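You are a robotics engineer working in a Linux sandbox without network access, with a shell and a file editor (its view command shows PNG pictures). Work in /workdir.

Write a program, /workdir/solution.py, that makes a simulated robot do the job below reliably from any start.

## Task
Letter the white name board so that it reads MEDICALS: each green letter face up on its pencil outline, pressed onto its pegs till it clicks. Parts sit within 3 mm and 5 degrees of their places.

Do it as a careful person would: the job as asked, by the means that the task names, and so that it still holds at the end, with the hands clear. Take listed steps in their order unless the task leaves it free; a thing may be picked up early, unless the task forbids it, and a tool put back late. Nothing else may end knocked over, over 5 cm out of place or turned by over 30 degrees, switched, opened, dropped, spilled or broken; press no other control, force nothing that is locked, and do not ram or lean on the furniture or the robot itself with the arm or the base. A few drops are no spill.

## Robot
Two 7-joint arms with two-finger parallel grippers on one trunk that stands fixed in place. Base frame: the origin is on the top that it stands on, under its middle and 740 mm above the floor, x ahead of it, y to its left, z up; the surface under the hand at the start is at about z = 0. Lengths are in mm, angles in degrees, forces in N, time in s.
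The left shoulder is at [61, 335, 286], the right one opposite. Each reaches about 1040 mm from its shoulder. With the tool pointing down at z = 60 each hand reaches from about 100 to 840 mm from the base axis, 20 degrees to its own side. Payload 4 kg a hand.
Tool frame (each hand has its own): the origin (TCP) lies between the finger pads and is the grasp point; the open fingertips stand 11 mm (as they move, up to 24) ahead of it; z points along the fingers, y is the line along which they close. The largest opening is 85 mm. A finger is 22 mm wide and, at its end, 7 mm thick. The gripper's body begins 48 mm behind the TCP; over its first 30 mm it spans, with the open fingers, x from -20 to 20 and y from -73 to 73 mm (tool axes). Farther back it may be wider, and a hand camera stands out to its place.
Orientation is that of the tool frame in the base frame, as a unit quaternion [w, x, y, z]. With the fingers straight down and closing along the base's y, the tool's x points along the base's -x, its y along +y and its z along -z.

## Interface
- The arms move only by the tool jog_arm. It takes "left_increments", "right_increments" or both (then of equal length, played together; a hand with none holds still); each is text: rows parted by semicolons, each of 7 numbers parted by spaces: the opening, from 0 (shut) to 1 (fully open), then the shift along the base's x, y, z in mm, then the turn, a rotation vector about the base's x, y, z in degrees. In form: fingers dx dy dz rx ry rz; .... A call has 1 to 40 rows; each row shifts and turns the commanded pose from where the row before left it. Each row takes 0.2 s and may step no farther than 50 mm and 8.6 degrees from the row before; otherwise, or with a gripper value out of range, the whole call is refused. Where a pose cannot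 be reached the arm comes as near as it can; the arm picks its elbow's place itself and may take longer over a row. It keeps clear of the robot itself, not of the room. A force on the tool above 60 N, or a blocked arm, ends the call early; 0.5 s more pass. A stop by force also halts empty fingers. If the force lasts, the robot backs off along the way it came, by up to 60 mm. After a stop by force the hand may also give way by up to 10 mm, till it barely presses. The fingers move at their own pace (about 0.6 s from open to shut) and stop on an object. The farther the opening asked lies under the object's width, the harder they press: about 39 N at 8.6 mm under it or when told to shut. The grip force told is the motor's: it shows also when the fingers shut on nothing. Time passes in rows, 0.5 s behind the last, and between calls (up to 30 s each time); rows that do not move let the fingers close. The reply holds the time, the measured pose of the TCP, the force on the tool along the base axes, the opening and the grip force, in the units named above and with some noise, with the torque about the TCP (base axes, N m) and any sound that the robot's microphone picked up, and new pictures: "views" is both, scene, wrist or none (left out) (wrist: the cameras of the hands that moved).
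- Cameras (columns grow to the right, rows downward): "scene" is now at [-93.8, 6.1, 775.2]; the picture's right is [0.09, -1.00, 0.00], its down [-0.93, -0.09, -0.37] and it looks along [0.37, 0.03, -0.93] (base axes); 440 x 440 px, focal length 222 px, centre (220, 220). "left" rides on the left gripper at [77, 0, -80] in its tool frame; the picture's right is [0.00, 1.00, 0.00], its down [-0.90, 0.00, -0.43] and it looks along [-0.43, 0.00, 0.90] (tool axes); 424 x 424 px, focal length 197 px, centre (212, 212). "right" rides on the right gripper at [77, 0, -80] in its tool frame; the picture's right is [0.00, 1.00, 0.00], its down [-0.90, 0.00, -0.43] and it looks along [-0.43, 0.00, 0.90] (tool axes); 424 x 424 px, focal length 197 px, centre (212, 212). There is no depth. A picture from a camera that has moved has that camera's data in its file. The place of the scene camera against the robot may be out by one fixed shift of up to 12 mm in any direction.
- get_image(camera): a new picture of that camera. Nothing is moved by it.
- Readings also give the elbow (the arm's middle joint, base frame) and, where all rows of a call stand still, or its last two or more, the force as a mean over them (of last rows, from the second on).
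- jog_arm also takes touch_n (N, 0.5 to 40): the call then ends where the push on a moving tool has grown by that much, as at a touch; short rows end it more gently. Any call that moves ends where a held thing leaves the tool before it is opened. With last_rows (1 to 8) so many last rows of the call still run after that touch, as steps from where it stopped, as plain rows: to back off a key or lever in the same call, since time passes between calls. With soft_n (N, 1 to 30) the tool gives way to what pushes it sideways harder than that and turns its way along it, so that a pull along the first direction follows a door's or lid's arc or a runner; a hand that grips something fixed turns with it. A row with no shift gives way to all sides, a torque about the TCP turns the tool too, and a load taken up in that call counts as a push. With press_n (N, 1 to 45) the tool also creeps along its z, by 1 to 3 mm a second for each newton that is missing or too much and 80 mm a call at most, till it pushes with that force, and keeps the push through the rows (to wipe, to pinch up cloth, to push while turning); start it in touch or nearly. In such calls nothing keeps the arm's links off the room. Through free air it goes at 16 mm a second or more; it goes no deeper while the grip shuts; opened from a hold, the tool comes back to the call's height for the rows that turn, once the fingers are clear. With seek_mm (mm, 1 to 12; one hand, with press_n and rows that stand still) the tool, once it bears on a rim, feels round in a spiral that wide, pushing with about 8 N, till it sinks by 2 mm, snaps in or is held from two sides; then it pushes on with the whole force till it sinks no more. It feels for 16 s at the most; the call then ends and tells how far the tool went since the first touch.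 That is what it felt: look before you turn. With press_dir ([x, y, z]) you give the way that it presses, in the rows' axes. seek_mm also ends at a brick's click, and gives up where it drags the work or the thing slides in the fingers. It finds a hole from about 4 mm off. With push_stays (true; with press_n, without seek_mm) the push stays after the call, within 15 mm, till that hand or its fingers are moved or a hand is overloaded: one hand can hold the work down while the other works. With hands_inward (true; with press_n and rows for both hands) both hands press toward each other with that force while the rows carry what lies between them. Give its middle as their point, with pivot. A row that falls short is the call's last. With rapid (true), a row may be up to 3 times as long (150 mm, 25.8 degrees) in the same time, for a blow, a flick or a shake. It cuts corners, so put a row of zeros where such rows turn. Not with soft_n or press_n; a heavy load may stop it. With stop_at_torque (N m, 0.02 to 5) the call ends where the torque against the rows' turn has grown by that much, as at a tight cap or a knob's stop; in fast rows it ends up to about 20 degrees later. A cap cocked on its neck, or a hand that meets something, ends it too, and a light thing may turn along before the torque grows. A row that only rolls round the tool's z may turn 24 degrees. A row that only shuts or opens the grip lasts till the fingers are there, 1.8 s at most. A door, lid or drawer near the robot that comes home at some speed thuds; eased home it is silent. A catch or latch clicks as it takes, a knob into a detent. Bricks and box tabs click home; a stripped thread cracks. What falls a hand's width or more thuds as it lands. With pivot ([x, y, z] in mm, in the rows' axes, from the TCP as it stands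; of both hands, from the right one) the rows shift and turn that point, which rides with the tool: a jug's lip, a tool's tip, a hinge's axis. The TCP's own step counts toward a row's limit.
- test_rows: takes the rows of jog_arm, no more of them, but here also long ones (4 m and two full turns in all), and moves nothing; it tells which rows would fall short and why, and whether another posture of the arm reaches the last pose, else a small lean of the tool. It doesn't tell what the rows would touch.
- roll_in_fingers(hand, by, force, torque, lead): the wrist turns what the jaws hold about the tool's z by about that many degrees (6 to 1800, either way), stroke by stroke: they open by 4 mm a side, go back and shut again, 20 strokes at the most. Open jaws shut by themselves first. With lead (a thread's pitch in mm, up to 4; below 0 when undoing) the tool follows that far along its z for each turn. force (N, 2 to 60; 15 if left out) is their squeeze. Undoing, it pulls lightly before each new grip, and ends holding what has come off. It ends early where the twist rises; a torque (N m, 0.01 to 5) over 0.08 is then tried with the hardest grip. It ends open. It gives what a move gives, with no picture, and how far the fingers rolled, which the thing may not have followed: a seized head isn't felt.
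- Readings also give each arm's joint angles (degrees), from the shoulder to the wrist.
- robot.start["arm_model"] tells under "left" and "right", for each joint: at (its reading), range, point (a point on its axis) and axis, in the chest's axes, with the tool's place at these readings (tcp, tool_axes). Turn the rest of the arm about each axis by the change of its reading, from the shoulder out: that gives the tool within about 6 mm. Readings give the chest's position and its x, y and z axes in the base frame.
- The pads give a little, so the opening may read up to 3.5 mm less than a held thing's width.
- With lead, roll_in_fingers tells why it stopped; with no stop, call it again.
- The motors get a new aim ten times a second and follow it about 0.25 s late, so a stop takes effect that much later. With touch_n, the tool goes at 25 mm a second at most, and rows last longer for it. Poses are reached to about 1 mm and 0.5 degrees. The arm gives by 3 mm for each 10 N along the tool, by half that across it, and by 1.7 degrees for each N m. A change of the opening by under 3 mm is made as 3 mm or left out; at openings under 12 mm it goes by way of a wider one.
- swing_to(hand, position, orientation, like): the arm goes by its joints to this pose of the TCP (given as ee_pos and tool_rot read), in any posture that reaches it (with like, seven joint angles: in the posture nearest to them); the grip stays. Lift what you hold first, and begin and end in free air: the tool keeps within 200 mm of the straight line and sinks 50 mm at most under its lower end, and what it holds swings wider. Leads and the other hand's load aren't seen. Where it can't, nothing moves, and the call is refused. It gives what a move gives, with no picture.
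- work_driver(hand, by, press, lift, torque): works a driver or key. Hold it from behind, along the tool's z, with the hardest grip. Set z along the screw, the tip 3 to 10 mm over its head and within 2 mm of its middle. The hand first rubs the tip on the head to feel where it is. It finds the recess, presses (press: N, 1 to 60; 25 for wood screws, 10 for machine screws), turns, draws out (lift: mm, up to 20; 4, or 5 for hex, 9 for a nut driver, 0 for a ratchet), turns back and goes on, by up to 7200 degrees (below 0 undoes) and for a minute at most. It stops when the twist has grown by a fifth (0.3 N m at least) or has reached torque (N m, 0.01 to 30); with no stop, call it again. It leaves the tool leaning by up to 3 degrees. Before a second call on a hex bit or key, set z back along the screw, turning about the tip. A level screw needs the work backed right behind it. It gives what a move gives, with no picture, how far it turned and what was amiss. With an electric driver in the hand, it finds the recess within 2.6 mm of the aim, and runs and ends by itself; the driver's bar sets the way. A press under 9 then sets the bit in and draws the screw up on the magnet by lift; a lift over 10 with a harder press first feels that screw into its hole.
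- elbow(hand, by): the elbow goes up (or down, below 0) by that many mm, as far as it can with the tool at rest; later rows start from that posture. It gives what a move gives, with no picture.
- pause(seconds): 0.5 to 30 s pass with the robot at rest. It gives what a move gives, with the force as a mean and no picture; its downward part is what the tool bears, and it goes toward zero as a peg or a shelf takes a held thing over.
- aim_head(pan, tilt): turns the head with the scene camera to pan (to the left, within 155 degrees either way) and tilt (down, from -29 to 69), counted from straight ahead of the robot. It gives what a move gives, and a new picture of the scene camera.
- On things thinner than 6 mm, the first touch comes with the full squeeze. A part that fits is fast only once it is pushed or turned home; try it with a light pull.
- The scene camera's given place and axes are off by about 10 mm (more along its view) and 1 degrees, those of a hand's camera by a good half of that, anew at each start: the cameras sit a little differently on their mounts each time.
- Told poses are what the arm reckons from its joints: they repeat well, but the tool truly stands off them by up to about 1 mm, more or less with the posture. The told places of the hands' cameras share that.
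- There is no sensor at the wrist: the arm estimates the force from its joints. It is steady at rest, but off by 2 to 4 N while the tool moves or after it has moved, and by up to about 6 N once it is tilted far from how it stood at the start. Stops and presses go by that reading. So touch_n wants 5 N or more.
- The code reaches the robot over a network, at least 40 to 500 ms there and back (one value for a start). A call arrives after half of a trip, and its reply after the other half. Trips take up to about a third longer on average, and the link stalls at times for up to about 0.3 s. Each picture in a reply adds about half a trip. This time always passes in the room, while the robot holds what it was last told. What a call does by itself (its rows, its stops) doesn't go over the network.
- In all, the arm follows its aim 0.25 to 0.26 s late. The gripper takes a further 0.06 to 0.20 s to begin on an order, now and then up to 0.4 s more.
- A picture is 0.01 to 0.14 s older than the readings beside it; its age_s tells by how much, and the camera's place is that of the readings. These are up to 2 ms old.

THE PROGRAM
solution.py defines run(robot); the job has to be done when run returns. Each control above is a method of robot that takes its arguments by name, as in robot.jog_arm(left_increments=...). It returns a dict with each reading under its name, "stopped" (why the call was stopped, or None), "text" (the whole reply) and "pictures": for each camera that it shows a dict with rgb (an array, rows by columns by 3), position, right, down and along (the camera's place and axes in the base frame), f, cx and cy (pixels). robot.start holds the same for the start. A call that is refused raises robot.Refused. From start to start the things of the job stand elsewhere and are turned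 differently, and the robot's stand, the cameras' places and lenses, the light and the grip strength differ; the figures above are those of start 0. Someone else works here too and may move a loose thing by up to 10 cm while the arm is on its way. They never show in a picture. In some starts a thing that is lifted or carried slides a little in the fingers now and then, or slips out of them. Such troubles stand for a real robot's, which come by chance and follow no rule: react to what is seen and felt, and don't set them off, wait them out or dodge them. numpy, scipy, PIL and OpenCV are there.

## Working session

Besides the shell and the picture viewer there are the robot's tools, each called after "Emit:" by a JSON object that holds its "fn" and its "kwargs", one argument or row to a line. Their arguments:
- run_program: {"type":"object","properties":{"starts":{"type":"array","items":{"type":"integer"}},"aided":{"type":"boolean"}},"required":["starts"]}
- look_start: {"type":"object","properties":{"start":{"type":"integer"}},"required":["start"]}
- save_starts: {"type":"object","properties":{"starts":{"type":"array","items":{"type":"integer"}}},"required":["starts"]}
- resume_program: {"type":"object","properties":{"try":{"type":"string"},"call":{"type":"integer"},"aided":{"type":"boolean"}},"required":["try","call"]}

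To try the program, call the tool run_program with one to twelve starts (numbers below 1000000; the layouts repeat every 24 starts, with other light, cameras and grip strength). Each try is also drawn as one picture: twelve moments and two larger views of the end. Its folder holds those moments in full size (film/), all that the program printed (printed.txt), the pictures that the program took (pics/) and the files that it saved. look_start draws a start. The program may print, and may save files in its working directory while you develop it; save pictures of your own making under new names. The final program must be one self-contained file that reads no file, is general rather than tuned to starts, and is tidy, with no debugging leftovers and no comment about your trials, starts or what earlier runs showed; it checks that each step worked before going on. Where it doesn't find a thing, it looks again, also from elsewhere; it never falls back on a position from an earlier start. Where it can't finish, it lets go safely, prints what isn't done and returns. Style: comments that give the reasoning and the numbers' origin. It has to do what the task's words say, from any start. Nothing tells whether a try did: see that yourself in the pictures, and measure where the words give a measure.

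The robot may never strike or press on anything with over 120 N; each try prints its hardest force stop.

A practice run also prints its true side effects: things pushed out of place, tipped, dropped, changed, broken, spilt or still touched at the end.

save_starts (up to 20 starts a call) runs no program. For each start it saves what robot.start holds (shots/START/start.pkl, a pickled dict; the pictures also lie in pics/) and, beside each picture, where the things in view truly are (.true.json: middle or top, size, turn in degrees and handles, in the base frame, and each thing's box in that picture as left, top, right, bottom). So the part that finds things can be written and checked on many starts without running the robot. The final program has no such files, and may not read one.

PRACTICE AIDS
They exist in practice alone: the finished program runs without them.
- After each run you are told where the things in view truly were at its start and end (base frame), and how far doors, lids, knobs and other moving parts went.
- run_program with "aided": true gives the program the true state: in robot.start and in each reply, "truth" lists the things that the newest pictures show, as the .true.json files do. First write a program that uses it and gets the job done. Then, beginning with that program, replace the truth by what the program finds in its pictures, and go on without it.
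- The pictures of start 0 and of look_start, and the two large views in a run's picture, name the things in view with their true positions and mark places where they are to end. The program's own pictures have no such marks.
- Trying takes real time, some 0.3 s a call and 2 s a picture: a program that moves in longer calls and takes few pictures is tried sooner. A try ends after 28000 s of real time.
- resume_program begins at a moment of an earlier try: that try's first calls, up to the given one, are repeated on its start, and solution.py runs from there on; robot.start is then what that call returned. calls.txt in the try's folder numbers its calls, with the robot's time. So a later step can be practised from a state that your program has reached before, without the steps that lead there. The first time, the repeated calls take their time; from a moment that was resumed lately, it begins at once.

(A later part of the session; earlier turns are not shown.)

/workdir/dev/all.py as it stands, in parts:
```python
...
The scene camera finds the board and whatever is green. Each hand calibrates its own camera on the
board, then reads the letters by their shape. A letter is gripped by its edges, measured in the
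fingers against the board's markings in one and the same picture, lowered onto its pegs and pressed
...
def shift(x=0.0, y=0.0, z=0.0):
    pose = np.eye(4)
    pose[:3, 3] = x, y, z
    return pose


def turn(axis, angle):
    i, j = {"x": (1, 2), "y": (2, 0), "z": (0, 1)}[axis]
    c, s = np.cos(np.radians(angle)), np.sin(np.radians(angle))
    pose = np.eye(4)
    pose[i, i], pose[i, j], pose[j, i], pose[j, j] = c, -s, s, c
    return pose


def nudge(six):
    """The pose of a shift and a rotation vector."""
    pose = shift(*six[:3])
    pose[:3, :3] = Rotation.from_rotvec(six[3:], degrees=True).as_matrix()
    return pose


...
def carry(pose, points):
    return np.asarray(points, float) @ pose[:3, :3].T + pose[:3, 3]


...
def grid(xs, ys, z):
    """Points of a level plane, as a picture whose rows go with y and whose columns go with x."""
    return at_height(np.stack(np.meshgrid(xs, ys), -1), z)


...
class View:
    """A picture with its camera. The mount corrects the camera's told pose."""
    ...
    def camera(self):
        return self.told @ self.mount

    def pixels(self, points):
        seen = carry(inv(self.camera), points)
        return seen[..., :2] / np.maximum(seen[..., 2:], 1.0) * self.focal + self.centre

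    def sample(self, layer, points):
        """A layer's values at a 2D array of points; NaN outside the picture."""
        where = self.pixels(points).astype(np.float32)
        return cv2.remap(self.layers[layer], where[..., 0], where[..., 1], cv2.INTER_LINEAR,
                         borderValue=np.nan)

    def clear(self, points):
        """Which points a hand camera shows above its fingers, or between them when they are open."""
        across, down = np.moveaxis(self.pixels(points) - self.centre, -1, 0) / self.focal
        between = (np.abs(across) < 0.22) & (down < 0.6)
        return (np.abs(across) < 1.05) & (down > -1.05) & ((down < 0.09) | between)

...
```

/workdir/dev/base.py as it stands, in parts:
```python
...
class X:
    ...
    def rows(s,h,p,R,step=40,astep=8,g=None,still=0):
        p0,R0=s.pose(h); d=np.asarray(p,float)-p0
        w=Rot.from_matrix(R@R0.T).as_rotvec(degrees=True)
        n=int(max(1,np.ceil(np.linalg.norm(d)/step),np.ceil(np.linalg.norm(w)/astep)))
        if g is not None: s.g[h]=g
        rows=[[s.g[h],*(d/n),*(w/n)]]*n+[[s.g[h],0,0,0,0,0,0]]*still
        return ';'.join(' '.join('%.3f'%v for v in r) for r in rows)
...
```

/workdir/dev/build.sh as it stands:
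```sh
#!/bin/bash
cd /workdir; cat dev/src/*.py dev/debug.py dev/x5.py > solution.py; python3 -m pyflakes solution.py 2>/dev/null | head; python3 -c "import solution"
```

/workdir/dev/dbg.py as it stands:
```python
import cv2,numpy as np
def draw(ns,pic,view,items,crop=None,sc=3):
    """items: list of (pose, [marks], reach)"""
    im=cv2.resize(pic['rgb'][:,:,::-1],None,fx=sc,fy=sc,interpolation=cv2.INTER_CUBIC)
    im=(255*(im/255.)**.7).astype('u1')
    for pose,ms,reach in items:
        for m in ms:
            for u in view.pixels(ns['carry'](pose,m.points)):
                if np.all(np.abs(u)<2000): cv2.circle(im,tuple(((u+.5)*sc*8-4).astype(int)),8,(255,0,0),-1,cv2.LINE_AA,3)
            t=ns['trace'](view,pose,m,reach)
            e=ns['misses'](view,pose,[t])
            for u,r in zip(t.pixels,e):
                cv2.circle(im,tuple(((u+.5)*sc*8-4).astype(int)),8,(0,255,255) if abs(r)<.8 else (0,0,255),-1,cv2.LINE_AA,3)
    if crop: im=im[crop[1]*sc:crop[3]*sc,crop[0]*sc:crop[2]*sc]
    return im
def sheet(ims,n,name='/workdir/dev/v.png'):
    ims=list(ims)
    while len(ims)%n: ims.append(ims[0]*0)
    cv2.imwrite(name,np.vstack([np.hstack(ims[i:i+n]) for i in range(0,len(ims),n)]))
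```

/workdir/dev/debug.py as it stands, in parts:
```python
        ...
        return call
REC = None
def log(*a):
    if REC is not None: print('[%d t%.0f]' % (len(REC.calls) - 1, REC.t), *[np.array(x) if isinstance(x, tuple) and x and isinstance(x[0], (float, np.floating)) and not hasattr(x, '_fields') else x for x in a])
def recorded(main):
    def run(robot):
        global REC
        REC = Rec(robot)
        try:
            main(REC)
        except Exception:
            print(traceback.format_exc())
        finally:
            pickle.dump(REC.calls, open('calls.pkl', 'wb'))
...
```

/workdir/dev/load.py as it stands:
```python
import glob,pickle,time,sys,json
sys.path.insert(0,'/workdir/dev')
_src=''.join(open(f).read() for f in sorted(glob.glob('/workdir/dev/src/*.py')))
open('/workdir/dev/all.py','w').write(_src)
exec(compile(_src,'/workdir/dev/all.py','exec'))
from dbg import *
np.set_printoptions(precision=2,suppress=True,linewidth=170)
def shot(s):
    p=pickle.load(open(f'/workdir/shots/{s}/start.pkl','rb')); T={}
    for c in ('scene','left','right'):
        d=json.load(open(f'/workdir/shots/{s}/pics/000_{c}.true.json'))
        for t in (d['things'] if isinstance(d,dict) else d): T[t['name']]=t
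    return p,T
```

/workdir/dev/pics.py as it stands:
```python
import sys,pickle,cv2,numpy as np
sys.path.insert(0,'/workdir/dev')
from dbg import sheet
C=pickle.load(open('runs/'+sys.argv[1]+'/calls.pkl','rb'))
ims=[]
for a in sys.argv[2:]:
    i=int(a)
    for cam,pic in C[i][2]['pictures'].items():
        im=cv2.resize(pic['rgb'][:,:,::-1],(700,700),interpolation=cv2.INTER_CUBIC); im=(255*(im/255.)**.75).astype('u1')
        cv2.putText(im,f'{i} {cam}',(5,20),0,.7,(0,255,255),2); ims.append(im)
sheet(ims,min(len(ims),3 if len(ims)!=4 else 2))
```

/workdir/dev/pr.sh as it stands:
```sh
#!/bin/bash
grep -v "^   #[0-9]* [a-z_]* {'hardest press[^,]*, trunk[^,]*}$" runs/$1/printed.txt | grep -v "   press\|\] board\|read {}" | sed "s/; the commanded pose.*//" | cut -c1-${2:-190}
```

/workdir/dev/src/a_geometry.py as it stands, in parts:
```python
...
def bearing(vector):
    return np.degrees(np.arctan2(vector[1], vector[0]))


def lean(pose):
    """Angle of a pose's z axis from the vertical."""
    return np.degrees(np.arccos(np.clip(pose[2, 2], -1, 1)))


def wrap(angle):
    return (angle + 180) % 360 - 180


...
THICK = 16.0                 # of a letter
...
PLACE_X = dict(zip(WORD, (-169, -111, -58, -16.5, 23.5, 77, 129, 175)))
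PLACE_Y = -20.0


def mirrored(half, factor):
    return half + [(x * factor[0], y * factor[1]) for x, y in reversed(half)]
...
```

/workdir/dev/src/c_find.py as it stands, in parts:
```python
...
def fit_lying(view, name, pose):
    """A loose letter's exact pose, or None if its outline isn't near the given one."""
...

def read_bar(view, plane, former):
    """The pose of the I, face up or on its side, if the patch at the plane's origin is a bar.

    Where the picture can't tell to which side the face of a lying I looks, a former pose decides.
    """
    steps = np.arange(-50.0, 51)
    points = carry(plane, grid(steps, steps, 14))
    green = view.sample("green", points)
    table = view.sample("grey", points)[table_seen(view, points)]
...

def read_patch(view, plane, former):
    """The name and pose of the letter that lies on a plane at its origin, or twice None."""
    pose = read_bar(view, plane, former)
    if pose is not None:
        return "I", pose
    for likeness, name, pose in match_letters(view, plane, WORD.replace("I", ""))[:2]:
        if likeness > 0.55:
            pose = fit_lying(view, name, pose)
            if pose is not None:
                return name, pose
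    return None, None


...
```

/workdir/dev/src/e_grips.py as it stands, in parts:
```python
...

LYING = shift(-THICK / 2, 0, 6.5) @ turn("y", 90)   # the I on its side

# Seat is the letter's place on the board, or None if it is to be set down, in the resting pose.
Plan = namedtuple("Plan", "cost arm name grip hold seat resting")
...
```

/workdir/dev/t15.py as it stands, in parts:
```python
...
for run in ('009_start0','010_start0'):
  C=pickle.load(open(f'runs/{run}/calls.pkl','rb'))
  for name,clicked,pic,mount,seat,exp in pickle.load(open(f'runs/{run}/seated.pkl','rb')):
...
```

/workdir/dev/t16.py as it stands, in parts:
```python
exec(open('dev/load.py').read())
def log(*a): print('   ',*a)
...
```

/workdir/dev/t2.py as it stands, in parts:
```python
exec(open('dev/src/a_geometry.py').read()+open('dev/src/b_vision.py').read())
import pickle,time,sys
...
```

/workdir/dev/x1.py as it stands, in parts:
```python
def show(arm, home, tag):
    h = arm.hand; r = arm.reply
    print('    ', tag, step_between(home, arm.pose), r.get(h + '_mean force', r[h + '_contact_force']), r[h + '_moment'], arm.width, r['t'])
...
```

```bash
cd /workdir; python3 - <<'EOF'
s=open('dev/debug.py').read()
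s=s.replace("REC = None\n","REC = None\nLOG = None\ndef print(*a):\n    import builtins\n    builtins.print(*a, file=LOG, flush=True)\n    if str(a[0]).startswith(('Trouble', 'Not done', 'The board', 'At the end', 'Traceback')): builtins.print(*a)\n")
s=s.replace("        global REC\n","        global REC, LOG\n        LOG = open('log.txt', 'w')\n")
open('dev/debug.py','w').write(s)
s=open('dev/pr.sh').read()
s=s.replace('grep -v "^   #','F=runs/$1/log.txt; [ -f $F ] || F=runs/$1/printed.txt\ngrep -v "^   #').replace('runs/$1/printed.txt | grep','$F | grep')
open('dev/pr.sh','w').write(s)
EOF
cat dev/pr.sh; dev/pr.sh 011_start25 | head -75; python3 dev/pics.py 011_start25 654 658 622 626
```

```text
#!/bin/bash
F=runs/$1/log.txt; [ -f $F ] || F=runs/$1/printed.txt
grep -v "^   #[0-9]* [a-z_]* {'hardest press[^,]*, trunk[^,]*}$" $F | grep -v "   press\|\] board\|read {}" | sed "s/; the commanded pose.*//" | cut -c1-${2:-190}
[5 t17] leads [[258.0, -538.0], [520.0, -202.0], [448.0, -187.0], [665.0, -99.0], [423.0, 10.0], [506.0, 106.0], [507.0, 212.0], [557.0, 327.0], [346.0, 384.0], [447.0, 393.0]]
[7 t22] BOARD [ 9.66 -5.98  6.53 -0.41  0.03  2.04]
[9 t28] BOARD [ 7.35  4.85  6.26 -0.43 -0.48  0.01]
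[11 t35] BOARD [-13.37  -1.37   7.62  -0.22   0.22   0.01]
[11 t35] calibrated left [-4.31  2.78  9.72 -0.41 -0.41  0.08] [269.88  60.08  18.     0.     0.    82.81] 0.26662390570078287
[11 t35] read {'E': ([422.1, 13.2, 0.0], 0), 'A': ([499.8, 104.8, 0.0], 0)}
[13 t43] read {'I': ([458.0, -180.0, 6.5], 90), 'E': ([421.7, 12.9, 0.0], 0)}
[13 t43] PLAN A left 0.05 Grip(x=-9, y=0, heading=180, width=54, pressing=0) True tilt 0
[16 t48] read {'A': ([499.6, 104.2, 0.0], 0)}
[16 t48] hover A [-0.27 -0.57  0.    0.    0.   -0.1 ]
[18 t55] grip A 0.0 54
Trouble: the fingers didn't close on the A
[19 t57] PLAN E left 0.74 Grip(x=-2, y=0, heading=180, width=54, pressing=0) True tilt 0
[23 t69] read {'E': ([421.5, 13.8, 0.0], 0)}
[23 t69] hover E [-0.21  0.85  0.    0.    0.   -0.12]
[25 t76] grip E 54.1 54
[28 t88] hand E 0.90 0.98 1.00 [-1.77  0.66 -0.08 -0.03 -0.38  0.31]
[28 t88] miss E [ -1.27  -2.22 -44.16   0.55  -0.32  -0.55]
[30 t91] hand E 0.88 0.98 1.00 [-0.01 -0.39  0.25 -0.05 -0.02  0.02]
[30 t91] miss E [ 0.66 -0.85  0.22 -0.15  0.03 -0.07]
[32 t96] touch E [ 0.04 -0.15  1.08 -0.01 -0.02  0.07] 4.5
   #35 jog_arm {'heard': 'snap'}
[39 t106] lies E 0.99 [-0.   -0.04 -0.84 -1.97  0.25 -0.29]
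[39 t106] PLAN I left 1.1 Grip(x=0, y=0, heading=0, width=54, pressing=inf) False tilt 60
[42 t113] read {'C': ([519.6, -189.8, 0.0], 0), 'I': ([440.5, -174.2, 6.5], 90)}
[42 t113] hover I [-17.54   5.89   0.    -0.    -0.   179.64]
[45 t124] BOARD [-0.28  5.07  2.17 -0.02 -0.76 -0.7 ]
[47 t128] BOARD [-3.18 -3.81  3.79  0.22 -0.31  0.  ]
[49 t136] BOARD [ 7.1   2.4   3.17 -0.28 -0.54  0.03]
[49 t136] calibrated right [ 4.03  1.05  4.24 -0.32 -0.08 -0.47] [270.17  59.45  18.     0.     0.    82.51] 0.3531873266361645
[49 t136] read {'A': ([409.8, 132.3, 0.0], 0)}
[49 t136] read {'A': ([409.8, 132.2, 0.0], 0)}
[49 t136] PLAN I right 0.0 Grip(x=0, y=0, heading=0, width=54, pressing=inf) False tilt 60
[52 t142] read {'I': ([458.8, -184.3, 6.5], 90)}
[52 t142] hover I [ 18.3  -10.18   0.    -0.    -0.   179.57]
[52 t142] PLAN C right 0.17 Grip(x=2.5, y=0, heading=0, width=54, pressing=0) True tilt 0
[55 t147] read {'C': ([519.6, -191.0, 0.0], 0)}
[55 t147] hover C [ 0.03 -1.21  0.    0.    0.   -0.95]
[57 t154] grip C 53.5 54
[60 t159] hand C 0.89 0.95 1.00 [-0.09 -0.83  0.81 -0.19 -0.2  -0.33]
[60 t159] miss C [ -0.13   0.57 -44.24  -0.45   0.17   0.38]
[62 t162] hand C 0.86 0.91 1.00 [-0.28  0.19 -0.22 -0.15 -0.25  0.12]
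[62 t162] miss C [ 0.42  0.26  0.86 -0.19  0.33 -0.24]
[64 t168] touch C [-0.22  0.34  1.64  0.15  0.24  0.16] 1.7
   #70 jog_arm {'heard': 'snap'}
[74 t183] lies C 0.99 [-0.01  0.02 -0.09  0.   -0.02 -0.08]
[74 t183] PLAN A right 0.8 Grip(x=-9, y=0, heading=0, width=54, pressing=0) True tilt 0
[77 t189] read {'A': ([409.4, 132.3, 0.0], 0)}
[77 t189] hover A [-0.44  0.11  0.    0.    0.    0.04]
[79 t195] grip A 54.1 54
[82 t201] hand A 0.95 0.95 0.81 [ 1.79 -0.35  0.01 -0.04 -0.28  0.02]
[82 t201] miss A [ -1.11  -0.96 -43.88  -0.62  -0.1   -0.12]
[84 t205] hand A 0.93 0.93 0.96 [-0.33 -0.05 -0.07 -0.42  0.16  0.18]
[84 t205] miss A [ 0.21  0.94 -0.55  0.16  0.38 -0.3 ]
[86 t210] touch A [ 0.09  0.06  1.15 -0.14 -0.06 -0.19] 4.2
   #91 jog_arm {'heard': 'snap'}
[95 t224] lies A 0.97 [-0.02 -0.1  -0.16 -0.01 -0.02 -0.47]
[95 t224] PLAN I right 1.38 Grip(x=0, y=0, heading=0, width=54, pressing=inf) False tilt 60
[98 t230] read {'I': ([442.2, -174.3, 6.5], 90)}
[98 t230] hover I [ -16.63   10.08    0.     -0.     -0.   -179.12]
[98 t230] PLAN I right 0.0 Grip(x=0, y=0, heading=0, width=54, pressing=inf) False tilt 60
[98 t230] via right 0.72 0.06 0.3 [ 0. -6.  0.  0.  0.  6.  0.]
[102 t239] read {'I': ([458.2, -184.0, 6.5], 90)}
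[102 t239] hover I [ 16.06  -9.75   0.    -0.     0.   179.25]
[102 t239] PLAN I right 1.39 Grip(x=0, y=0, heading=0, width=54, pressing=inf) False tilt 60
[102 t239] via right 0.58 0.06 0.3 [ 0. -6.  0.  0.  0.  6.  0.]
[106 t248] read {'I': ([442.1, -174.5, 6.5], 90)}
[106 t248] hover I [ -16.15    9.54    0.      0.      0.   -179.7 ]
[106 t248] PLAN I right 0.0 Grip(x=0, y=0, heading=0, width=54, pressing=inf) False tilt 60
[106 t248] via right 0.71 0.06 0.3 [ 0. -6.  0.  0.  0.  6.  0.]
[110 t257] read {'I': ([458.5, -184.6, 6.5], 90)}
[110 t257] hover I [ 16.42 -10.08   0.     0.    -0.   179.77]
[110 t257] PLAN I right 1.41 Grip(x=0, y=0, heading=0, width=54, pressing=inf) False tilt 60
[110 t257] via right 0.61 0.06 0.3 [ 0. -6.  0.  0.  0.  6.  0.]
[114 t265] read {'I': ([442.0, -174.4, 6.5], 90)}
```

View /workdir/dev/v.png

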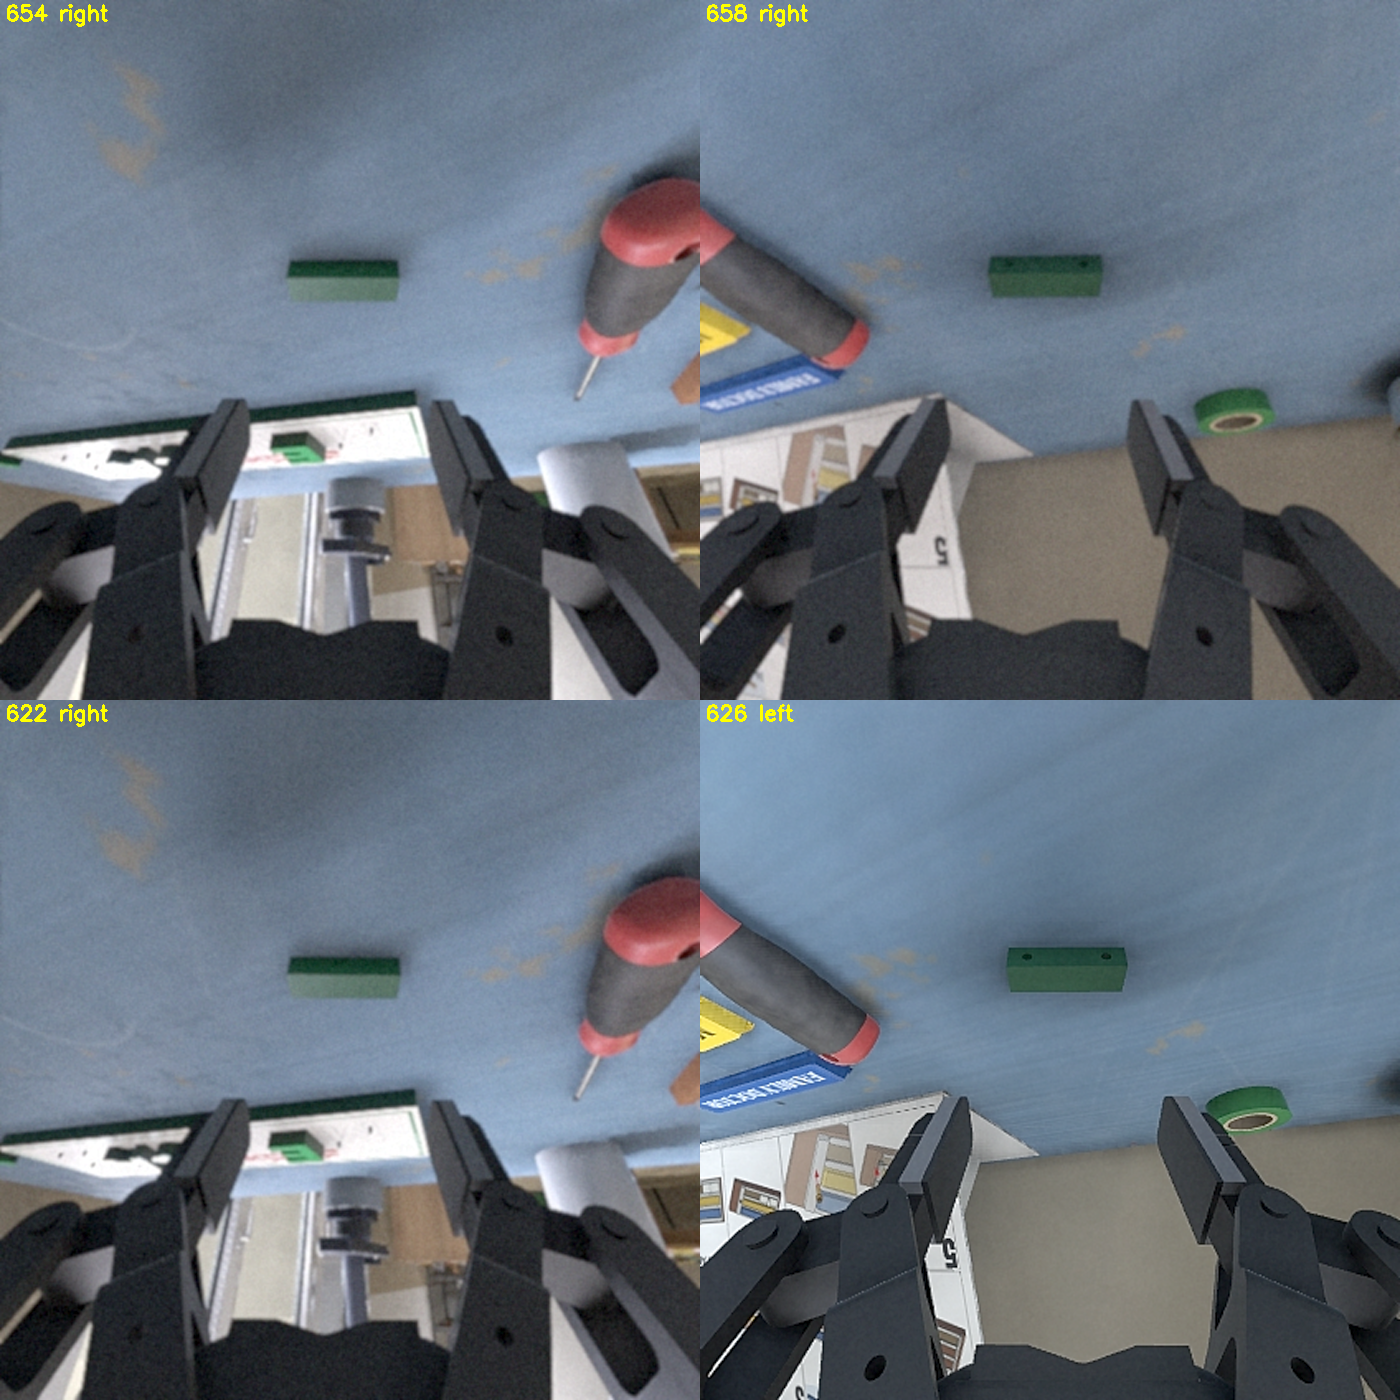

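```bash
cd /workdir; cat >> dev/load.py <<'EOF'
import re,os
def log(*a): pass
def runlog(run):
    f=f'/workdir/runs/{run}/log.txt'
    return open(f if os.path.exists(f) else f'/workdir/runs/{run}/printed.txt').read()
def mounts(run):
    return {h:nudge(np.array(v.split(),float)) for h,v in re.findall(r'calibrated (\w+) \[([^\]]*)\]',runlog(run))}
def calls(run): return pickle.load(open(f'/workdir/runs/{run}/calls.pkl','rb'))
def handviews(run):
    M=mounts(run); T={}
    for i,(n,kw,r) in enumerate(calls(run)):
        if not isinstance(r,dict): continue
        now={t['name']:t for t in r.get('truth') or []}; T={**T,**now}
        if n=='get_image' and kw['camera'] in M:
            p=r['pictures'][kw['camera']]
            yield i,p,View(p,M[kw['camera']]),T,now
EOF
cat > dev/t17.py <<'EOF'
exec(open('dev/load.py').read())
D=[]
for run in sorted(os.listdir('runs')):
    if not os.path.exists(f'runs/{run}/calls.pkl'): continue
    last=[]
    for i,p,v,T,now in handviews(run):
        t=now.get('letter i')
        if not t or t['centre'][2]>9: continue
        c=np.array(t['centre']); eye=v.camera[:3,3]
        if norm(c-eye)>min(450,2*eye[2]) or not v.clear(c[None]+[[25,25,0],[-25,25,0],[25,-25,0],[-25,-25,0]]).all(): continue
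        if any(norm(eye-e)<15 and tt==t['tilt'] for e,tt in last): continue
        last.append((eye,t['tilt'])); D.append((run,i,p,v.mount,t))
pickle.dump(D,open('dev/bars.pkl','wb')); print(len(D))
ims=[]
for run,i,p,m,t in D:
    v=View(p,m); c=np.array(t['centre']); P=shift(*c[:2])@turn('z',t['yaw'])
    e=carry(inv(P),v.camera[:3,3])
    if e[0]<0: P=P@turn('z',180)
    u=v.pixels(carry(P,grid(np.arange(-20,35,.4),np.arange(-38,38,.4),13))).astype('f4')
    im=cv2.remap(p['rgb'][:,:,::-1],u[...,0],u[...,1],cv2.INTER_CUBIC); im=(255*(im/255.)**.7).astype('u1')
    cv2.putText(im,f"{run[:3]}s{run[9:]} {i}",(2,12),0,.4,(0,255,255),1); cv2.putText(im,f"{t['tilt']} {'F' if e[0]>0 else 'B'} {abs(e[0])/e[2]:.1f} {norm(e):.0f}",(2,185),0,.4,(0,255,255),1)
    ims.append(im)
sheet(ims,11)
EOF
python3 dev/t17.py
```

```text
27
```

View /workdir/dev/v.png

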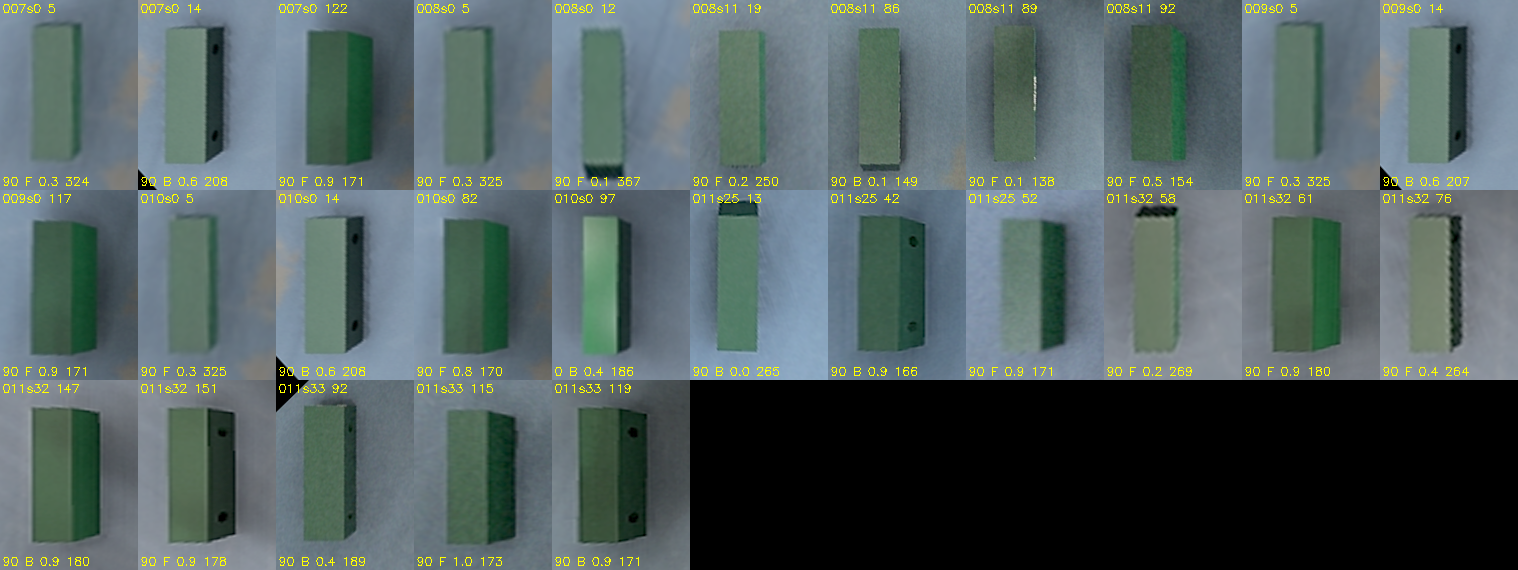

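```bash
cd /workdir; python3 - <<'EOF'
p='dev/src/c_find.py'; s=open(p).read()
i=s.index("def read_bar("); j=s.index("def read_patch(")
s=s[:i]+'''def find_bar(view, plane):
    """The rough frame of a bar like the I at a plane's origin, or None.

    The frame stands under the top's far edge, with x across the bar and toward the camera.
    """
    steps = np.arange(-50.0, 51)
    points = carry(plane, grid(steps, steps, 14))
    green = cv2.GaussianBlur(np.nan_to_num(view.sample("green", points)), (0, 0), 1.0)
    grey = np.nanmedian(view.sample("grey", points[15:-15, 15:-15]))
    floor = max(min(0.55 * np.median(green[47:54, 47:54]), 0.4 * grey), 4)
    labels = cv2.connectedComponents((green > floor).astype(np.uint8))[1]
    if not labels[50, 50]:
        return None
    cells = np.argwhere(labels == labels[50, 50])[:, ::-1].astype(np.float32) - 50
    middle, size, angle = cv2.minAreaRect(cells)
    width, length = sorted(size)
    if not (48 < length < 72 and 10 < width < 38 and len(cells) > 0.78 * width * length):
        return None
    bar = plane @ shift(*middle) @ turn("z", angle if size[0] < size[1] else angle + 90)
    if carry(inv(bar), view.camera[:3, 3])[0] < 0:
        bar = bar @ turn("z", 180)
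    eye = carry(inv(bar), view.camera[:3, 3] - (0, 0, 14))
    slant = np.abs(eye[:2]) / eye[2]
    if width > 22 + THICK * slant[0] or length > 60 + THICK * slant[1]:
        return None
    # The edges far from the camera are those of the top; the near ones may belong to the sides.
    return bar @ shift(-width / 2, np.sign(eye[1]) * (27.5 - length / 2))


def bar_section(view, bar):
    """Whether the bar is 12.5 mm wide and 16 high or the other way round, and where it begins.

    Its three long edges show as steps in the brightness, which is averaged along the bar.
    """
    starts = np.arange(-4, 5, 0.25)
    along = np.arange(-20.0, 21)

    def step(x, z):
        before, after = (np.nanmean(view.sample("luma", carry(bar, grid(starts + x + side, along, z))), 0)
                         for side in (-0.7, 0.7))
        # The root lets a faint edge between top and side count beside the strong outer ones.
        return np.sqrt(np.nan_to_num(np.abs(before - after) / (before + after + 1)))

    options = []
    for wide, high in ((BAR_WIDE, THICK), (THICK, BAR_WIDE)):
        score = step(0, high) + step(wide, high) + step(wide, 0)
        options.append((score.max(), wide, starts[score.argmax()]))
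    log("section", np.round(options, 2).tolist())
    return max(options)[1:]


def hole_depth(view, back):
    """How much darker than the rest the two peg holes are, if this pose is that of the I."""
    strip = view.sample("luma", carry(back, grid(np.arange(-3.5, 3.6, 0.5), np.arange(-23, 23.1, 0.5), 0)))
    dark = np.nan_to_num(1 - strip / (np.median(strip, 0) + 1))
    dark = cv2.blur(dark, (5, 5))
    # The holes are 36 mm apart, which is 72 rows.
    return np.minimum(dark[:-72], dark[72:])[4:-4, 3:-3].max()


def read_bar(view, plane, former):
    """The pose of the I, on whichever side it lies, if the patch at the plane's origin is a bar.

    Where the picture can't tell to which side the face of a lying I looks, a former pose decides.
    """
    bar = find_bar(view, plane)
    if bar is None:
        return None
    wide, start = bar_section(view, bar)
    middle = bar @ shift(start + wide / 2)
    if wide == BAR_WIDE:
        face_down = middle @ shift(z=THICK) @ turn("y", 180)
        log("top holes", round(hole_depth(view, face_down), 2))
        return face_down if hole_depth(view, face_down) > 0.12 else fit_lying(view, "I", middle)
    toward, away = middle @ LYING, middle @ turn("z", 180) @ LYING
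    eye = carry(inv(middle), view.camera[:3, 3])
    log("side holes", round(hole_depth(view, away), 2), round((eye[0] - 8) / eye[2], 2), round(norm(eye)))
    # The near side has to be some 6 pixels high for its holes to show.
    if BAR_WIDE * (eye[0] - THICK / 2) / (eye @ eye) * view.focal > 6:
        return away if hole_depth(view, away) > 0.12 else toward
    if hole_depth(view, away) > 0.2 or (former is not None and former[:3, 2] @ bar[:3, 0] < 0):
        return away
    return toward


'''+s[j:]
open(p,'w').write(s)
p='dev/src/e_grips.py'; s=open(p).read()
s=s.replace('''LYING = shift(-THICK / 2, 0, 6.5) @ turn("y", 90)   # the I on its side

''','')
open(p,'w').write(s)
p='dev/src/a_geometry.py'; s=open(p).read()
s=s.replace('''PLACE_Y = -20.0
''','''PLACE_Y = -20.0
BAR_WIDE = 12.5              # the I
LYING = shift(-THICK / 2, 0, BAR_WIDE / 2) @ turn("y", 90)   # the I on its side, facing along x
''')
open(p,'w').write(s)
EOF
cat > dev/t18.py <<'EOF'
exec(open('dev/load.py').read())
L=[]
def log(*a): L.append(a)
for run,i,p,m,t in pickle.load(open('dev/bars.pkl','rb')):
    v=View(p,m); c=np.array(t['centre']); L.clear()
    pose=read_bar(v,shift(*c[:2]),None)
    if pose is None: print(run,i,'NONE',L); continue
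    print(run,i,t['tilt'],round(lean(pose)),(carry(pose,(0,0,8))-c).round(1),'yaw %.0f'%wrap(bearing(pose[:,2] if t['tilt'] else pose[:,0])-t['yaw']),*[' '.join(map(str,l)) for l in L])
EOF
python3 dev/t18.py; dev/pr.sh 011_start32 | sed -n 1,70p
```

```text
007_start0 5 90 90 [ 0.2  2.4 -0.7] yaw 0 section [[0.69, 12.5, 3.25], [0.99, 16.0, -1.0]] side holes 0.03 0.29 324
007_start0 14 90 90 [-1.6 -0.4 -0.7] yaw 0 section [[1.11, 12.5, 4.75], [1.65, 16.0, -1.0]] side holes 0.87 0.58 208
007_start0 122 90 90 [ 0.4  0.7 -0.7] yaw 1 section [[0.87, 12.5, 1.75], [1.18, 16.0, -1.75]] side holes 0.03 0.8 171
008_start0 5 90 90 [ 0.5  0.3 -0.7] yaw 0 section [[0.73, 12.5, 3.25], [1.02, 16.0, -1.0]] side holes 0.05 0.29 325
008_start0 12 90 90 [-0.1 -2.  -0.7] yaw -1 section [[0.57, 12.5, 3.25], [0.77, 16.0, -0.5]] side holes -0.01 0.1 366
008_start11 19 90 90 [ 0.6 -1.6 -0.7] yaw -1 section [[0.61, 12.5, 3.5], [0.79, 16.0, -0.5]] side holes -0.01 0.19 250
008_start11 86 90 90 [ 0.5  1.1 -0.7] yaw 179 section [[1.13, 12.5, 3.75], [1.26, 16.0, 0.25]] side holes -0.06 -0.0 149
008_start11 89 90 90 [ 0.5  1.3 -0.7] yaw 0 section [[1.12, 12.5, 4.25], [1.29, 16.0, 0.5]] side holes 0.01 0.03 138
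008_start11 92 90 90 [-3.9  0.5 -0.7] yaw 1 section [[0.5, 12.5, -2.5], [0.5, 16.0, 4.5]] side holes -0.15 0.39 153
009_start0 5 90 90 [ 0.2  2.7 -0.7] yaw 1 section [[0.75, 12.5, 3.5], [1.04, 16.0, -0.75]] side holes 0.06 0.29 324
009_start0 14 90 90 [-1.1 -0.8 -0.7] yaw 0 section [[1.14, 12.5, 4.75], [1.65, 16.0, -1.0]] side holes 0.85 0.58 208
009_start0 117 90 90 [-0.9 -2.  -0.7] yaw 1 section [[0.83, 12.5, 2.0], [1.13, 16.0, -1.5]] side holes -0.0 0.8 171
010_start0 5 90 90 [ 0.6  1.4 -0.7] yaw 1 section [[0.75, 12.5, 3.25], [1.03, 16.0, -0.75]] side holes 0.01 0.29 325
010_start0 14 90 90 [-0.9 -0.6 -0.7] yaw 0 section [[1.13, 12.5, 4.75], [1.65, 16.0, -1.0]] side holes 0.87 0.58 209
010_start0 82 90 90 [ 0.9  0.9 -0.7] yaw 1 section [[0.86, 12.5, 1.75], [1.15, 16.0, -1.75]] side holes 0.01 0.79 171
010_start0 97 0 0 [0.  0.4 0. ] yaw -179 section [[1.54, 12.5, 1.75], [1.45, 16.0, -2.0]] top holes 0.01
011_start25 13 90 90 [ 1.8  1.6 -0.7] yaw -180 section [[0.59, 12.5, 3.75], [0.87, 16.0, 0.0]] side holes 0.02 -0.03 264
011_start25 42 90 90 [-0.2 -0.3 -0.7] yaw -0 section [[1.09, 12.5, 2.25], [1.43, 16.0, -1.25]] side holes 0.5 0.81 166
011_start25 52 90 90 [ 0.4 -2.4 -0.7] yaw -0 section [[0.79, 12.5, 4.75], [1.23, 16.0, -2.25]] side holes 0.11 0.83 170
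011_start32 58 90 90 [ 1.3 -0.9 -0.7] yaw 1 section [[0.6, 12.5, 3.25], [0.68, 16.0, -0.5]] side holes 0.07 0.16 268
011_start32 61 90 90 [ 1.2 -1.1 -0.7] yaw 0 section [[0.87, 12.5, 2.25], [1.16, 16.0, -1.5]] side holes 0.04 0.87 180
011_start32 76 90 90 [-0.3 -1.3 -0.7] yaw 179 section [[0.98, 12.5, 3.75], [1.52, 16.0, -0.75]] side holes 0.28 0.39 264
011_start32 147 90 90 [-0.5  1.3 -0.7] yaw 180 section [[1.34, 12.5, 2.0], [1.73, 16.0, -1.75]] side holes -0.01 0.87 180
011_start32 151 90 90 [-0.3 -1.3 -0.7] yaw 179 section [[1.29, 12.5, 2.0], [1.92, 16.0, -1.75]] side holes 0.86 0.86 179
011_start33 92 90 90 [ 2.   1.2 -0.7] yaw 0 section [[0.86, 12.5, 2.75], [1.61, 16.0, -0.75]] side holes 0.5 0.39 189
011_start33 115 90 90 [ 0.5 -0.5 -0.7] yaw 0 section [[1.09, 12.5, 2.25], [1.62, 16.0, -1.5]] side holes 0.1 0.89 172
011_start33 119 90 90 [ 2.  -0.2 -0.7] yaw 0 section [[1.32, 12.5, 3.25], [1.82, 16.0, -0.5]] side holes 0.9 0.88 173
[5 t17] leads [[187.0, 103.0], [774.0, 114.0], [605.0, 134.0], [728.0, 175.0], [613.0, 244.0], [761.0, 298.0], [699.0, 394.0], [795.0, 458.0], [846.0, 589.0], [961.0, 722.0]]
[7 t21] BOARD [-20.1   -1.03  -3.48   0.47   0.65  -0.02]
[9 t26] BOARD [-4.2  -9.97 -2.42 -0.26  0.77  0.02]
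[11 t34] BOARD [15.54  8.61 -2.34  0.63 -0.29 -0.04]
[11 t34] calibrated left [ 7.37  2.   -3.94  0.32  0.69  0.29] [ 535.82  534.23   18.     -0.     -0.   -149.98] 0.29298776005760097
[11 t34] read {'A': ([679.6, 377.5, 0.0], 0), 'S': ([769.7, 442.5, 0.0], 0)}
[13 t40] read {'L': ([807.5, 569.5, 0.0], 0), 'M': ([930.1, 701.7, 0.0], 0)}
[13 t40] PLAN A left 0.01 Grip(x=-9, y=0, heading=180, width=54, pressing=0) True tilt 0
[13 t40] via left 0.55 0.06 0.3 [ 0. -6.  0.  0.  0.  6.  0.]
[17 t48] read {'A': ([679.7, 378.1, 0.0], 0), 'S': ([769.9, 443.1, 0.0], 0)}
[17 t48] hover A [0.13 0.62 0.   0.   0.   0.29]
[19 t54] grip A 54.0 54
[22 t60] hand A 0.96 0.96 1.00 [ 1.45 -0.49  0.61 -0.27  0.13  0.06]
[22 t60] miss A [ -0.89   0.05 -44.18   0.3   -0.11  -0.28]
[24 t63] hand A 0.96 0.98 1.00 [-0.59  0.11  0.12 -0.07  0.04  0.02]
[24 t63] miss A [-0.21  0.26 -0.09  0.34 -0.08 -0.3 ]
[26 t68] touch A [-0.19 -0.06  1.59 -0.04  0.28 -0.18] -0.3
   #31 jog_arm {'heard': 'snap'}
[35 t81] lies A 0.98 [-0.05 -0.17  0.19 -0.    0.02 -0.07]
[35 t81] PLAN S left 0.75 Grip(x=0, y=0, heading=0, width=54, pressing=0) True tilt 0
[38 t88] read {'S': ([769.6, 443.0, 0.0], 0)}
[38 t88] hover S [-0.32 -0.06  0.    0.    0.    0.1 ]
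[40 t94] grip S 53.2 54
[43 t102] hand S 0.89 0.91 1.00 [-0.16 -0.42  0.43 -0.1   0.15 -0.29]
[43 t102] miss S [ -0.62   0.18 -44.53   0.01  -0.2    0.33]
[45 t105] hand S 0.94 0.94 1.00 [ 0.07 -0.23 -0.06 -0.39  0.41  0.08]
[45 t105] miss S [ 0.3   0.7   0.21  0.37  0.09 -0.29]
[47 t110] touch S [0.3  0.1  1.69 0.05 0.14 0.29] 0.6
   #51 jog_arm {'heard': 'snap'}
[55 t120] lies S 0.98 [-0.01 -0.07  0.2  -0.01  0.01  0.25]
[58 t126] read {'E': ([706.5, 164.4, 0.0], 0), 'I': ([594.1, 226.9, 6.5], 90), 'D': ([734.6, 285.6, 0.0], 0)}
[58 t126] PLAN I left 0.0 Grip(x=0, y=0, heading=0, width=54, pressing=inf) False tilt 60
[61 t132] read {'E': ([707.0, 164.1, 0.0], 0), 'I': ([594.9, 228.1, 6.5], 90)}
[61 t132] hover I [ 0.87  1.23  0.   -0.    0.   -1.58]
[63 t138] grip I 54.0 54
[64 t140] spot [600. 250.   0.] 20.0
[64 t140] via left inf 1.08 0.3 [  0. -24.   0. -20.   0.  44.   0.]
[65 t143] via left 0.74 0.06 0.3 [ 0. -6.  0.  0.  0.  6.  0.]
[68 t150] hand I 0.95 0.99 1.00 [-0.94 -0.04 -0.14 -0.05 -0.97 -0.34]
   #70 jog_arm {'stopped': 'stopped in row 9 (left hand): the held thing left the tool
Trouble: the I slipped out of the fingers
[72 t158] via left 14.24 0.21 0.3 [  0. -24.   0.  20.   0.   4.   0.]
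[76 t168] read {'C': ([588.4, 125.4, 0.0], 0), 'E': ([706.9, 164.4, 0.0], 0), 'I': ([590.2, 243.0, 6.5], 90), 'D': ([734.8, 285.5, 0.0], 0)}
[76 t168] PLAN D left 0.01 Grip(x=-7, y=0, heading=180, width=54, pressing=0) True tilt 0
[79 t173] read {'D': ([734.4, 285.8, 0.0], 0)}
[79 t173] hover D [-0.41  0.33  0.    0.    0.   -0.01]
[81 t179] grip D 54.0 54
[84 t184] hand D 0.96 0.98 1.00 [-0.94 -0.57 -0.24 -0.16  0.02  0.24]
[84 t184] miss D [  0.82   1.17 -43.84   0.17   0.23  -0.39]
[86 t187] hand D 0.93 0.99 1.00 [-0.45  0.08 -0.04  0.06  0.84 -0.13]
[86 t187] miss D [ 0.66  0.4   0.77  0.63 -0.66  0.23]
[88 t192] touch D [-0.46 -0.2   0.93 -0.23  0.05  0.38] -0.3
   #95 jog_arm {'heard': 'snap'}
[99 t207] lies D 1.0 [-0.33 -0.07 -0.04 -0.02  0.01 -0.22]
[99 t207] PLAN C left 0.22 Grip(x=2.5, y=0, heading=180, width=54, pressing=0) True tilt 0
[102 t216] read {'C': ([588.3, 125.9, 0.0], 0)}
[102 t216] hover C [-0.14  0.49  0.    0.    0.    0.03]
[104 t222] grip C 53.7 54
[107 t230] hand C 0.92 0.92 0.80 [ 1.75 -0.03 -0.57 -0.42  5.9  -0.78]
[107 t230] miss C [ -3.91  -2.39 -43.13   3.29  -4.91   1.24]
[110 t233] hand C 0.96 0.97 0.99 [-0.25 -0.41  0.26  0.25  0.24 -0.62]
[110 t233] miss C [ 0.36  0.65  0.19 -0.31 -0.34  0.52]
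[112 t238] touch C [ 0.04  0.15  1.71 -0.13  0.09  0.07] -0.3
   #118 jog_arm {'heard': 'snap'}
[122 t252] lies C 0.98 [-0.04 -0.11  0.11 -0.    0.01  0.14]
[122 t252] PLAN E left 0.61 Grip(x=-2, y=0, heading=180, width=54, pressing=0) True tilt 0
[125 t261] read {'E': ([706.3, 164.9, 0.0], 0)}
[125 t261] hover E [-0.59  0.46  0.    0.    0.   -0.19]
[127 t268] grip E 54.0 54
[130 t277] hand E 0.91 0.96 0.62 [-0.09 -0.62 -0.56  0.13 -0.48 -0.25]
```

```bash
cd /workdir; python3 - <<'EOF'
p='dev/src/c_find.py'; s=open(p).read()
i=s.index("def bar_section("); j=s.index("def hole_depth(")
s=s[:i]+'''def bar_section(view, bar):
    """The width of the bar's top, which is the I's face or one of its sides, and where it begins."""
    starts = np.arange(-8, 8, 0.25)

    def colours(x, z):
        """Brightness and saturation on lines along the bar."""
        points = carry(bar, grid(starts + x, np.arange(-20.0, 21), z))
        luma, green = (np.nanmean(view.sample(layer, points), 0) for layer in ("luma", "green"))
        return np.log(luma + 10), green / (luma + 10)

    def edge(x, z, sign):
        """The root lets a faint edge between top and side count beside the strong outer ones."""
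        bright, saturated = np.subtract(colours(x + 0.7, z), colours(x - 0.7, z))
        saturated = np.clip(sign * saturated, 0, None) if sign else np.abs(saturated)
        return np.sqrt(np.nan_to_num(np.abs(bright) / 2 + 2 * saturated))

    options = []
    for wide, high in ((BAR_WIDE, THICK), (THICK, BAR_WIDE)):
        score = edge(0, high, 1) + edge(wide, high, 0) + edge(wide, 0, -1)
        options.append((score.max(), wide, starts[score.argmax()], colours(wide / 2, high)[1][score.argmax()]))
    log("section", np.round(options, 2).tolist())
    return max(options)[1:3]


'''+s[j:]
s=s.replace("hole_depth(view, face_down) > 0.12","hole_depth(view, face_down) > 0.25")
i=s.index("    # The near side has to be some 6"); j=s.index("def read_patch(")
s=s[:i]+'''    if hole_depth(view, away) > 0.25:
        return away
    # The near side has to be some 6 pixels high for its holes to show for certain.
    certain = BAR_WIDE * (eye[0] - THICK / 2) / (eye @ eye) * view.focal > 6
    return toward if certain or former is None or former[:3, 2] @ bar[:3, 0] > 0 else away


'''+s[j:]
open(p,'w').write(s)
EOF
python3 dev/t18.py
```

```text
007_start0 5 90 90 [ 0.2  2.4 -0.7] yaw 0 section [[1.29, 12.5, 3.0, 0.21], [1.7, 16.0, -1.0, 0.21]] side holes 0.03 0.29 324
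007_start0 14 90 90 [-1.6 -0.4 -0.7] yaw 0 section [[1.38, 12.5, 2.25, 0.2], [2.1, 16.0, -1.0, 0.2]] side holes 0.87 0.58 208
007_start0 122 90 90 [ 0.4  0.7 -0.7] yaw 1 section [[1.71, 12.5, 2.0, 0.34], [2.36, 16.0, -1.75, 0.34]] side holes 0.03 0.8 171
008_start0 5 90 90 [ 0.5  0.3 -0.7] yaw 0 section [[1.29, 12.5, 3.0, 0.21], [1.68, 16.0, -1.0, 0.21]] side holes 0.05 0.29 325
008_start0 12 90 90 [-0.3 -1.9 -0.7] yaw -1 section [[1.11, 12.5, 3.0, 0.26], [1.43, 16.0, -0.25, 0.26]] side holes -0.02 0.1 366
008_start11 19 90 90 [ 0.6 -1.6 -0.7] yaw -1 section [[1.36, 12.5, 3.5, 0.25], [1.97, 16.0, -0.5, 0.25]] side holes -0.01 0.19 250
008_start11 86 90 90 [ 0.5  1.1 -0.7] yaw 179 section [[1.49, 12.5, 4.0, 0.26], [1.97, 16.0, 0.25, 0.25]] side holes -0.06 -0.0 149
008_start11 89 90 90 [ 1.5  1.2 -0.7] yaw 0 section [[1.39, 12.5, 4.25, 0.25], [1.83, 16.0, -0.5, 0.23]] side holes -0.0 0.04 139
008_start11 92 90 90 [ 1.1  0.3 -0.7] yaw 1 section [[1.51, 12.5, 3.5, 0.31], [2.21, 16.0, -0.5, 0.31]] side holes -0.01 0.43 155
009_start0 5 90 90 [ 0.2  2.7 -0.7] yaw 1 section [[1.31, 12.5, 3.25, 0.21], [1.72, 16.0, -0.75, 0.21]] side holes 0.06 0.29 324
009_start0 14 90 90 [-1.1 -0.8 -0.7] yaw 0 section [[1.4, 12.5, 2.0, 0.21], [2.09, 16.0, -1.0, 0.2]] side holes 0.85 0.58 208
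009_start0 117 90 90 [-0.9 -2.  -0.7] yaw 1 section [[1.64, 12.5, 2.25, 0.35], [2.3, 16.0, -1.5, 0.34]] side holes -0.0 0.8 171
010_start0 5 90 90 [ 0.6  1.4 -0.7] yaw 1 section [[1.31, 12.5, 3.0, 0.21], [1.71, 16.0, -0.75, 0.21]] side holes 0.01 0.29 325
010_start0 14 90 90 [-0.9 -0.6 -0.7] yaw 0 section [[1.38, 12.5, 2.0, 0.2], [2.09, 16.0, -1.0, 0.2]] side holes 0.87 0.58 209
010_start0 82 90 90 [ 0.9  0.9 -0.7] yaw 1 section [[1.73, 12.5, 2.0, 0.34], [2.31, 16.0, -1.75, 0.34]] side holes 0.01 0.79 171
010_start0 97 0 0 [0.  0.4 0. ] yaw -179 section [[2.02, 12.5, 1.75, 0.38], [1.98, 16.0, -2.5, 0.39]] top holes 0.01
011_start25 13 90 90 [ 1.8  1.6 -0.7] yaw -180 section [[1.39, 12.5, 3.5, 0.33], [1.98, 16.0, 0.0, 0.33]] side holes 0.02 -0.03 264
011_start25 42 90 90 [-0.2 -0.3 -0.7] yaw -0 section [[1.8, 12.5, 2.25, 0.35], [2.23, 16.0, -1.25, 0.35]] side holes 0.5 0.81 166
011_start25 52 90 90 [ 0.4 -2.4 -0.7] yaw -0 section [[1.3, 12.5, 0.25, 0.18], [1.85, 16.0, -2.25, 0.18]] side holes 0.11 0.83 170
011_start32 58 90 90 [ 1.2 -1.1 -0.7] yaw 1 section [[1.15, 12.5, 3.0, 0.19], [1.4, 16.0, -0.75, 0.19]] side holes 0.07 0.17 268
011_start32 61 90 90 [ 1.2 -1.1 -0.7] yaw 0 section [[1.75, 12.5, 2.25, 0.31], [2.41, 16.0, -1.5, 0.31]] side holes 0.04 0.87 180
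011_start32 76 90 90 [-0.3 -1.3 -0.7] yaw 179 section [[1.36, 12.5, 2.25, 0.17], [1.93, 16.0, -0.75, 0.17]] side holes 0.28 0.39 264
011_start32 147 90 90 [-0.5  1.3 -0.7] yaw 180 section [[2.06, 12.5, 2.0, 0.31], [2.73, 16.0, -1.75, 0.31]] side holes -0.01 0.87 180
011_start32 151 90 90 [-0.3 -1.3 -0.7] yaw 179 section [[1.73, 12.5, 2.0, 0.28], [2.41, 16.0, -1.75, 0.28]] side holes 0.86 0.86 179
011_start33 92 90 90 [ 2.   1.2 -0.7] yaw 0 section [[1.23, 12.5, 1.5, 0.31], [2.29, 16.0, -0.75, 0.3]] side holes 0.5 0.39 189
011_start33 115 90 90 [ 0.5 -0.5 -0.7] yaw 0 section [[1.58, 12.5, 1.75, 0.3], [2.36, 16.0, -1.5, 0.3]] side holes 0.1 0.89 172
011_start33 119 90 90 [ 2.  -0.2 -0.7] yaw 0 section [[1.85, 12.5, 3.25, 0.36], [2.52, 16.0, -0.5, 0.35]] side holes 0.9 0.88 173
```

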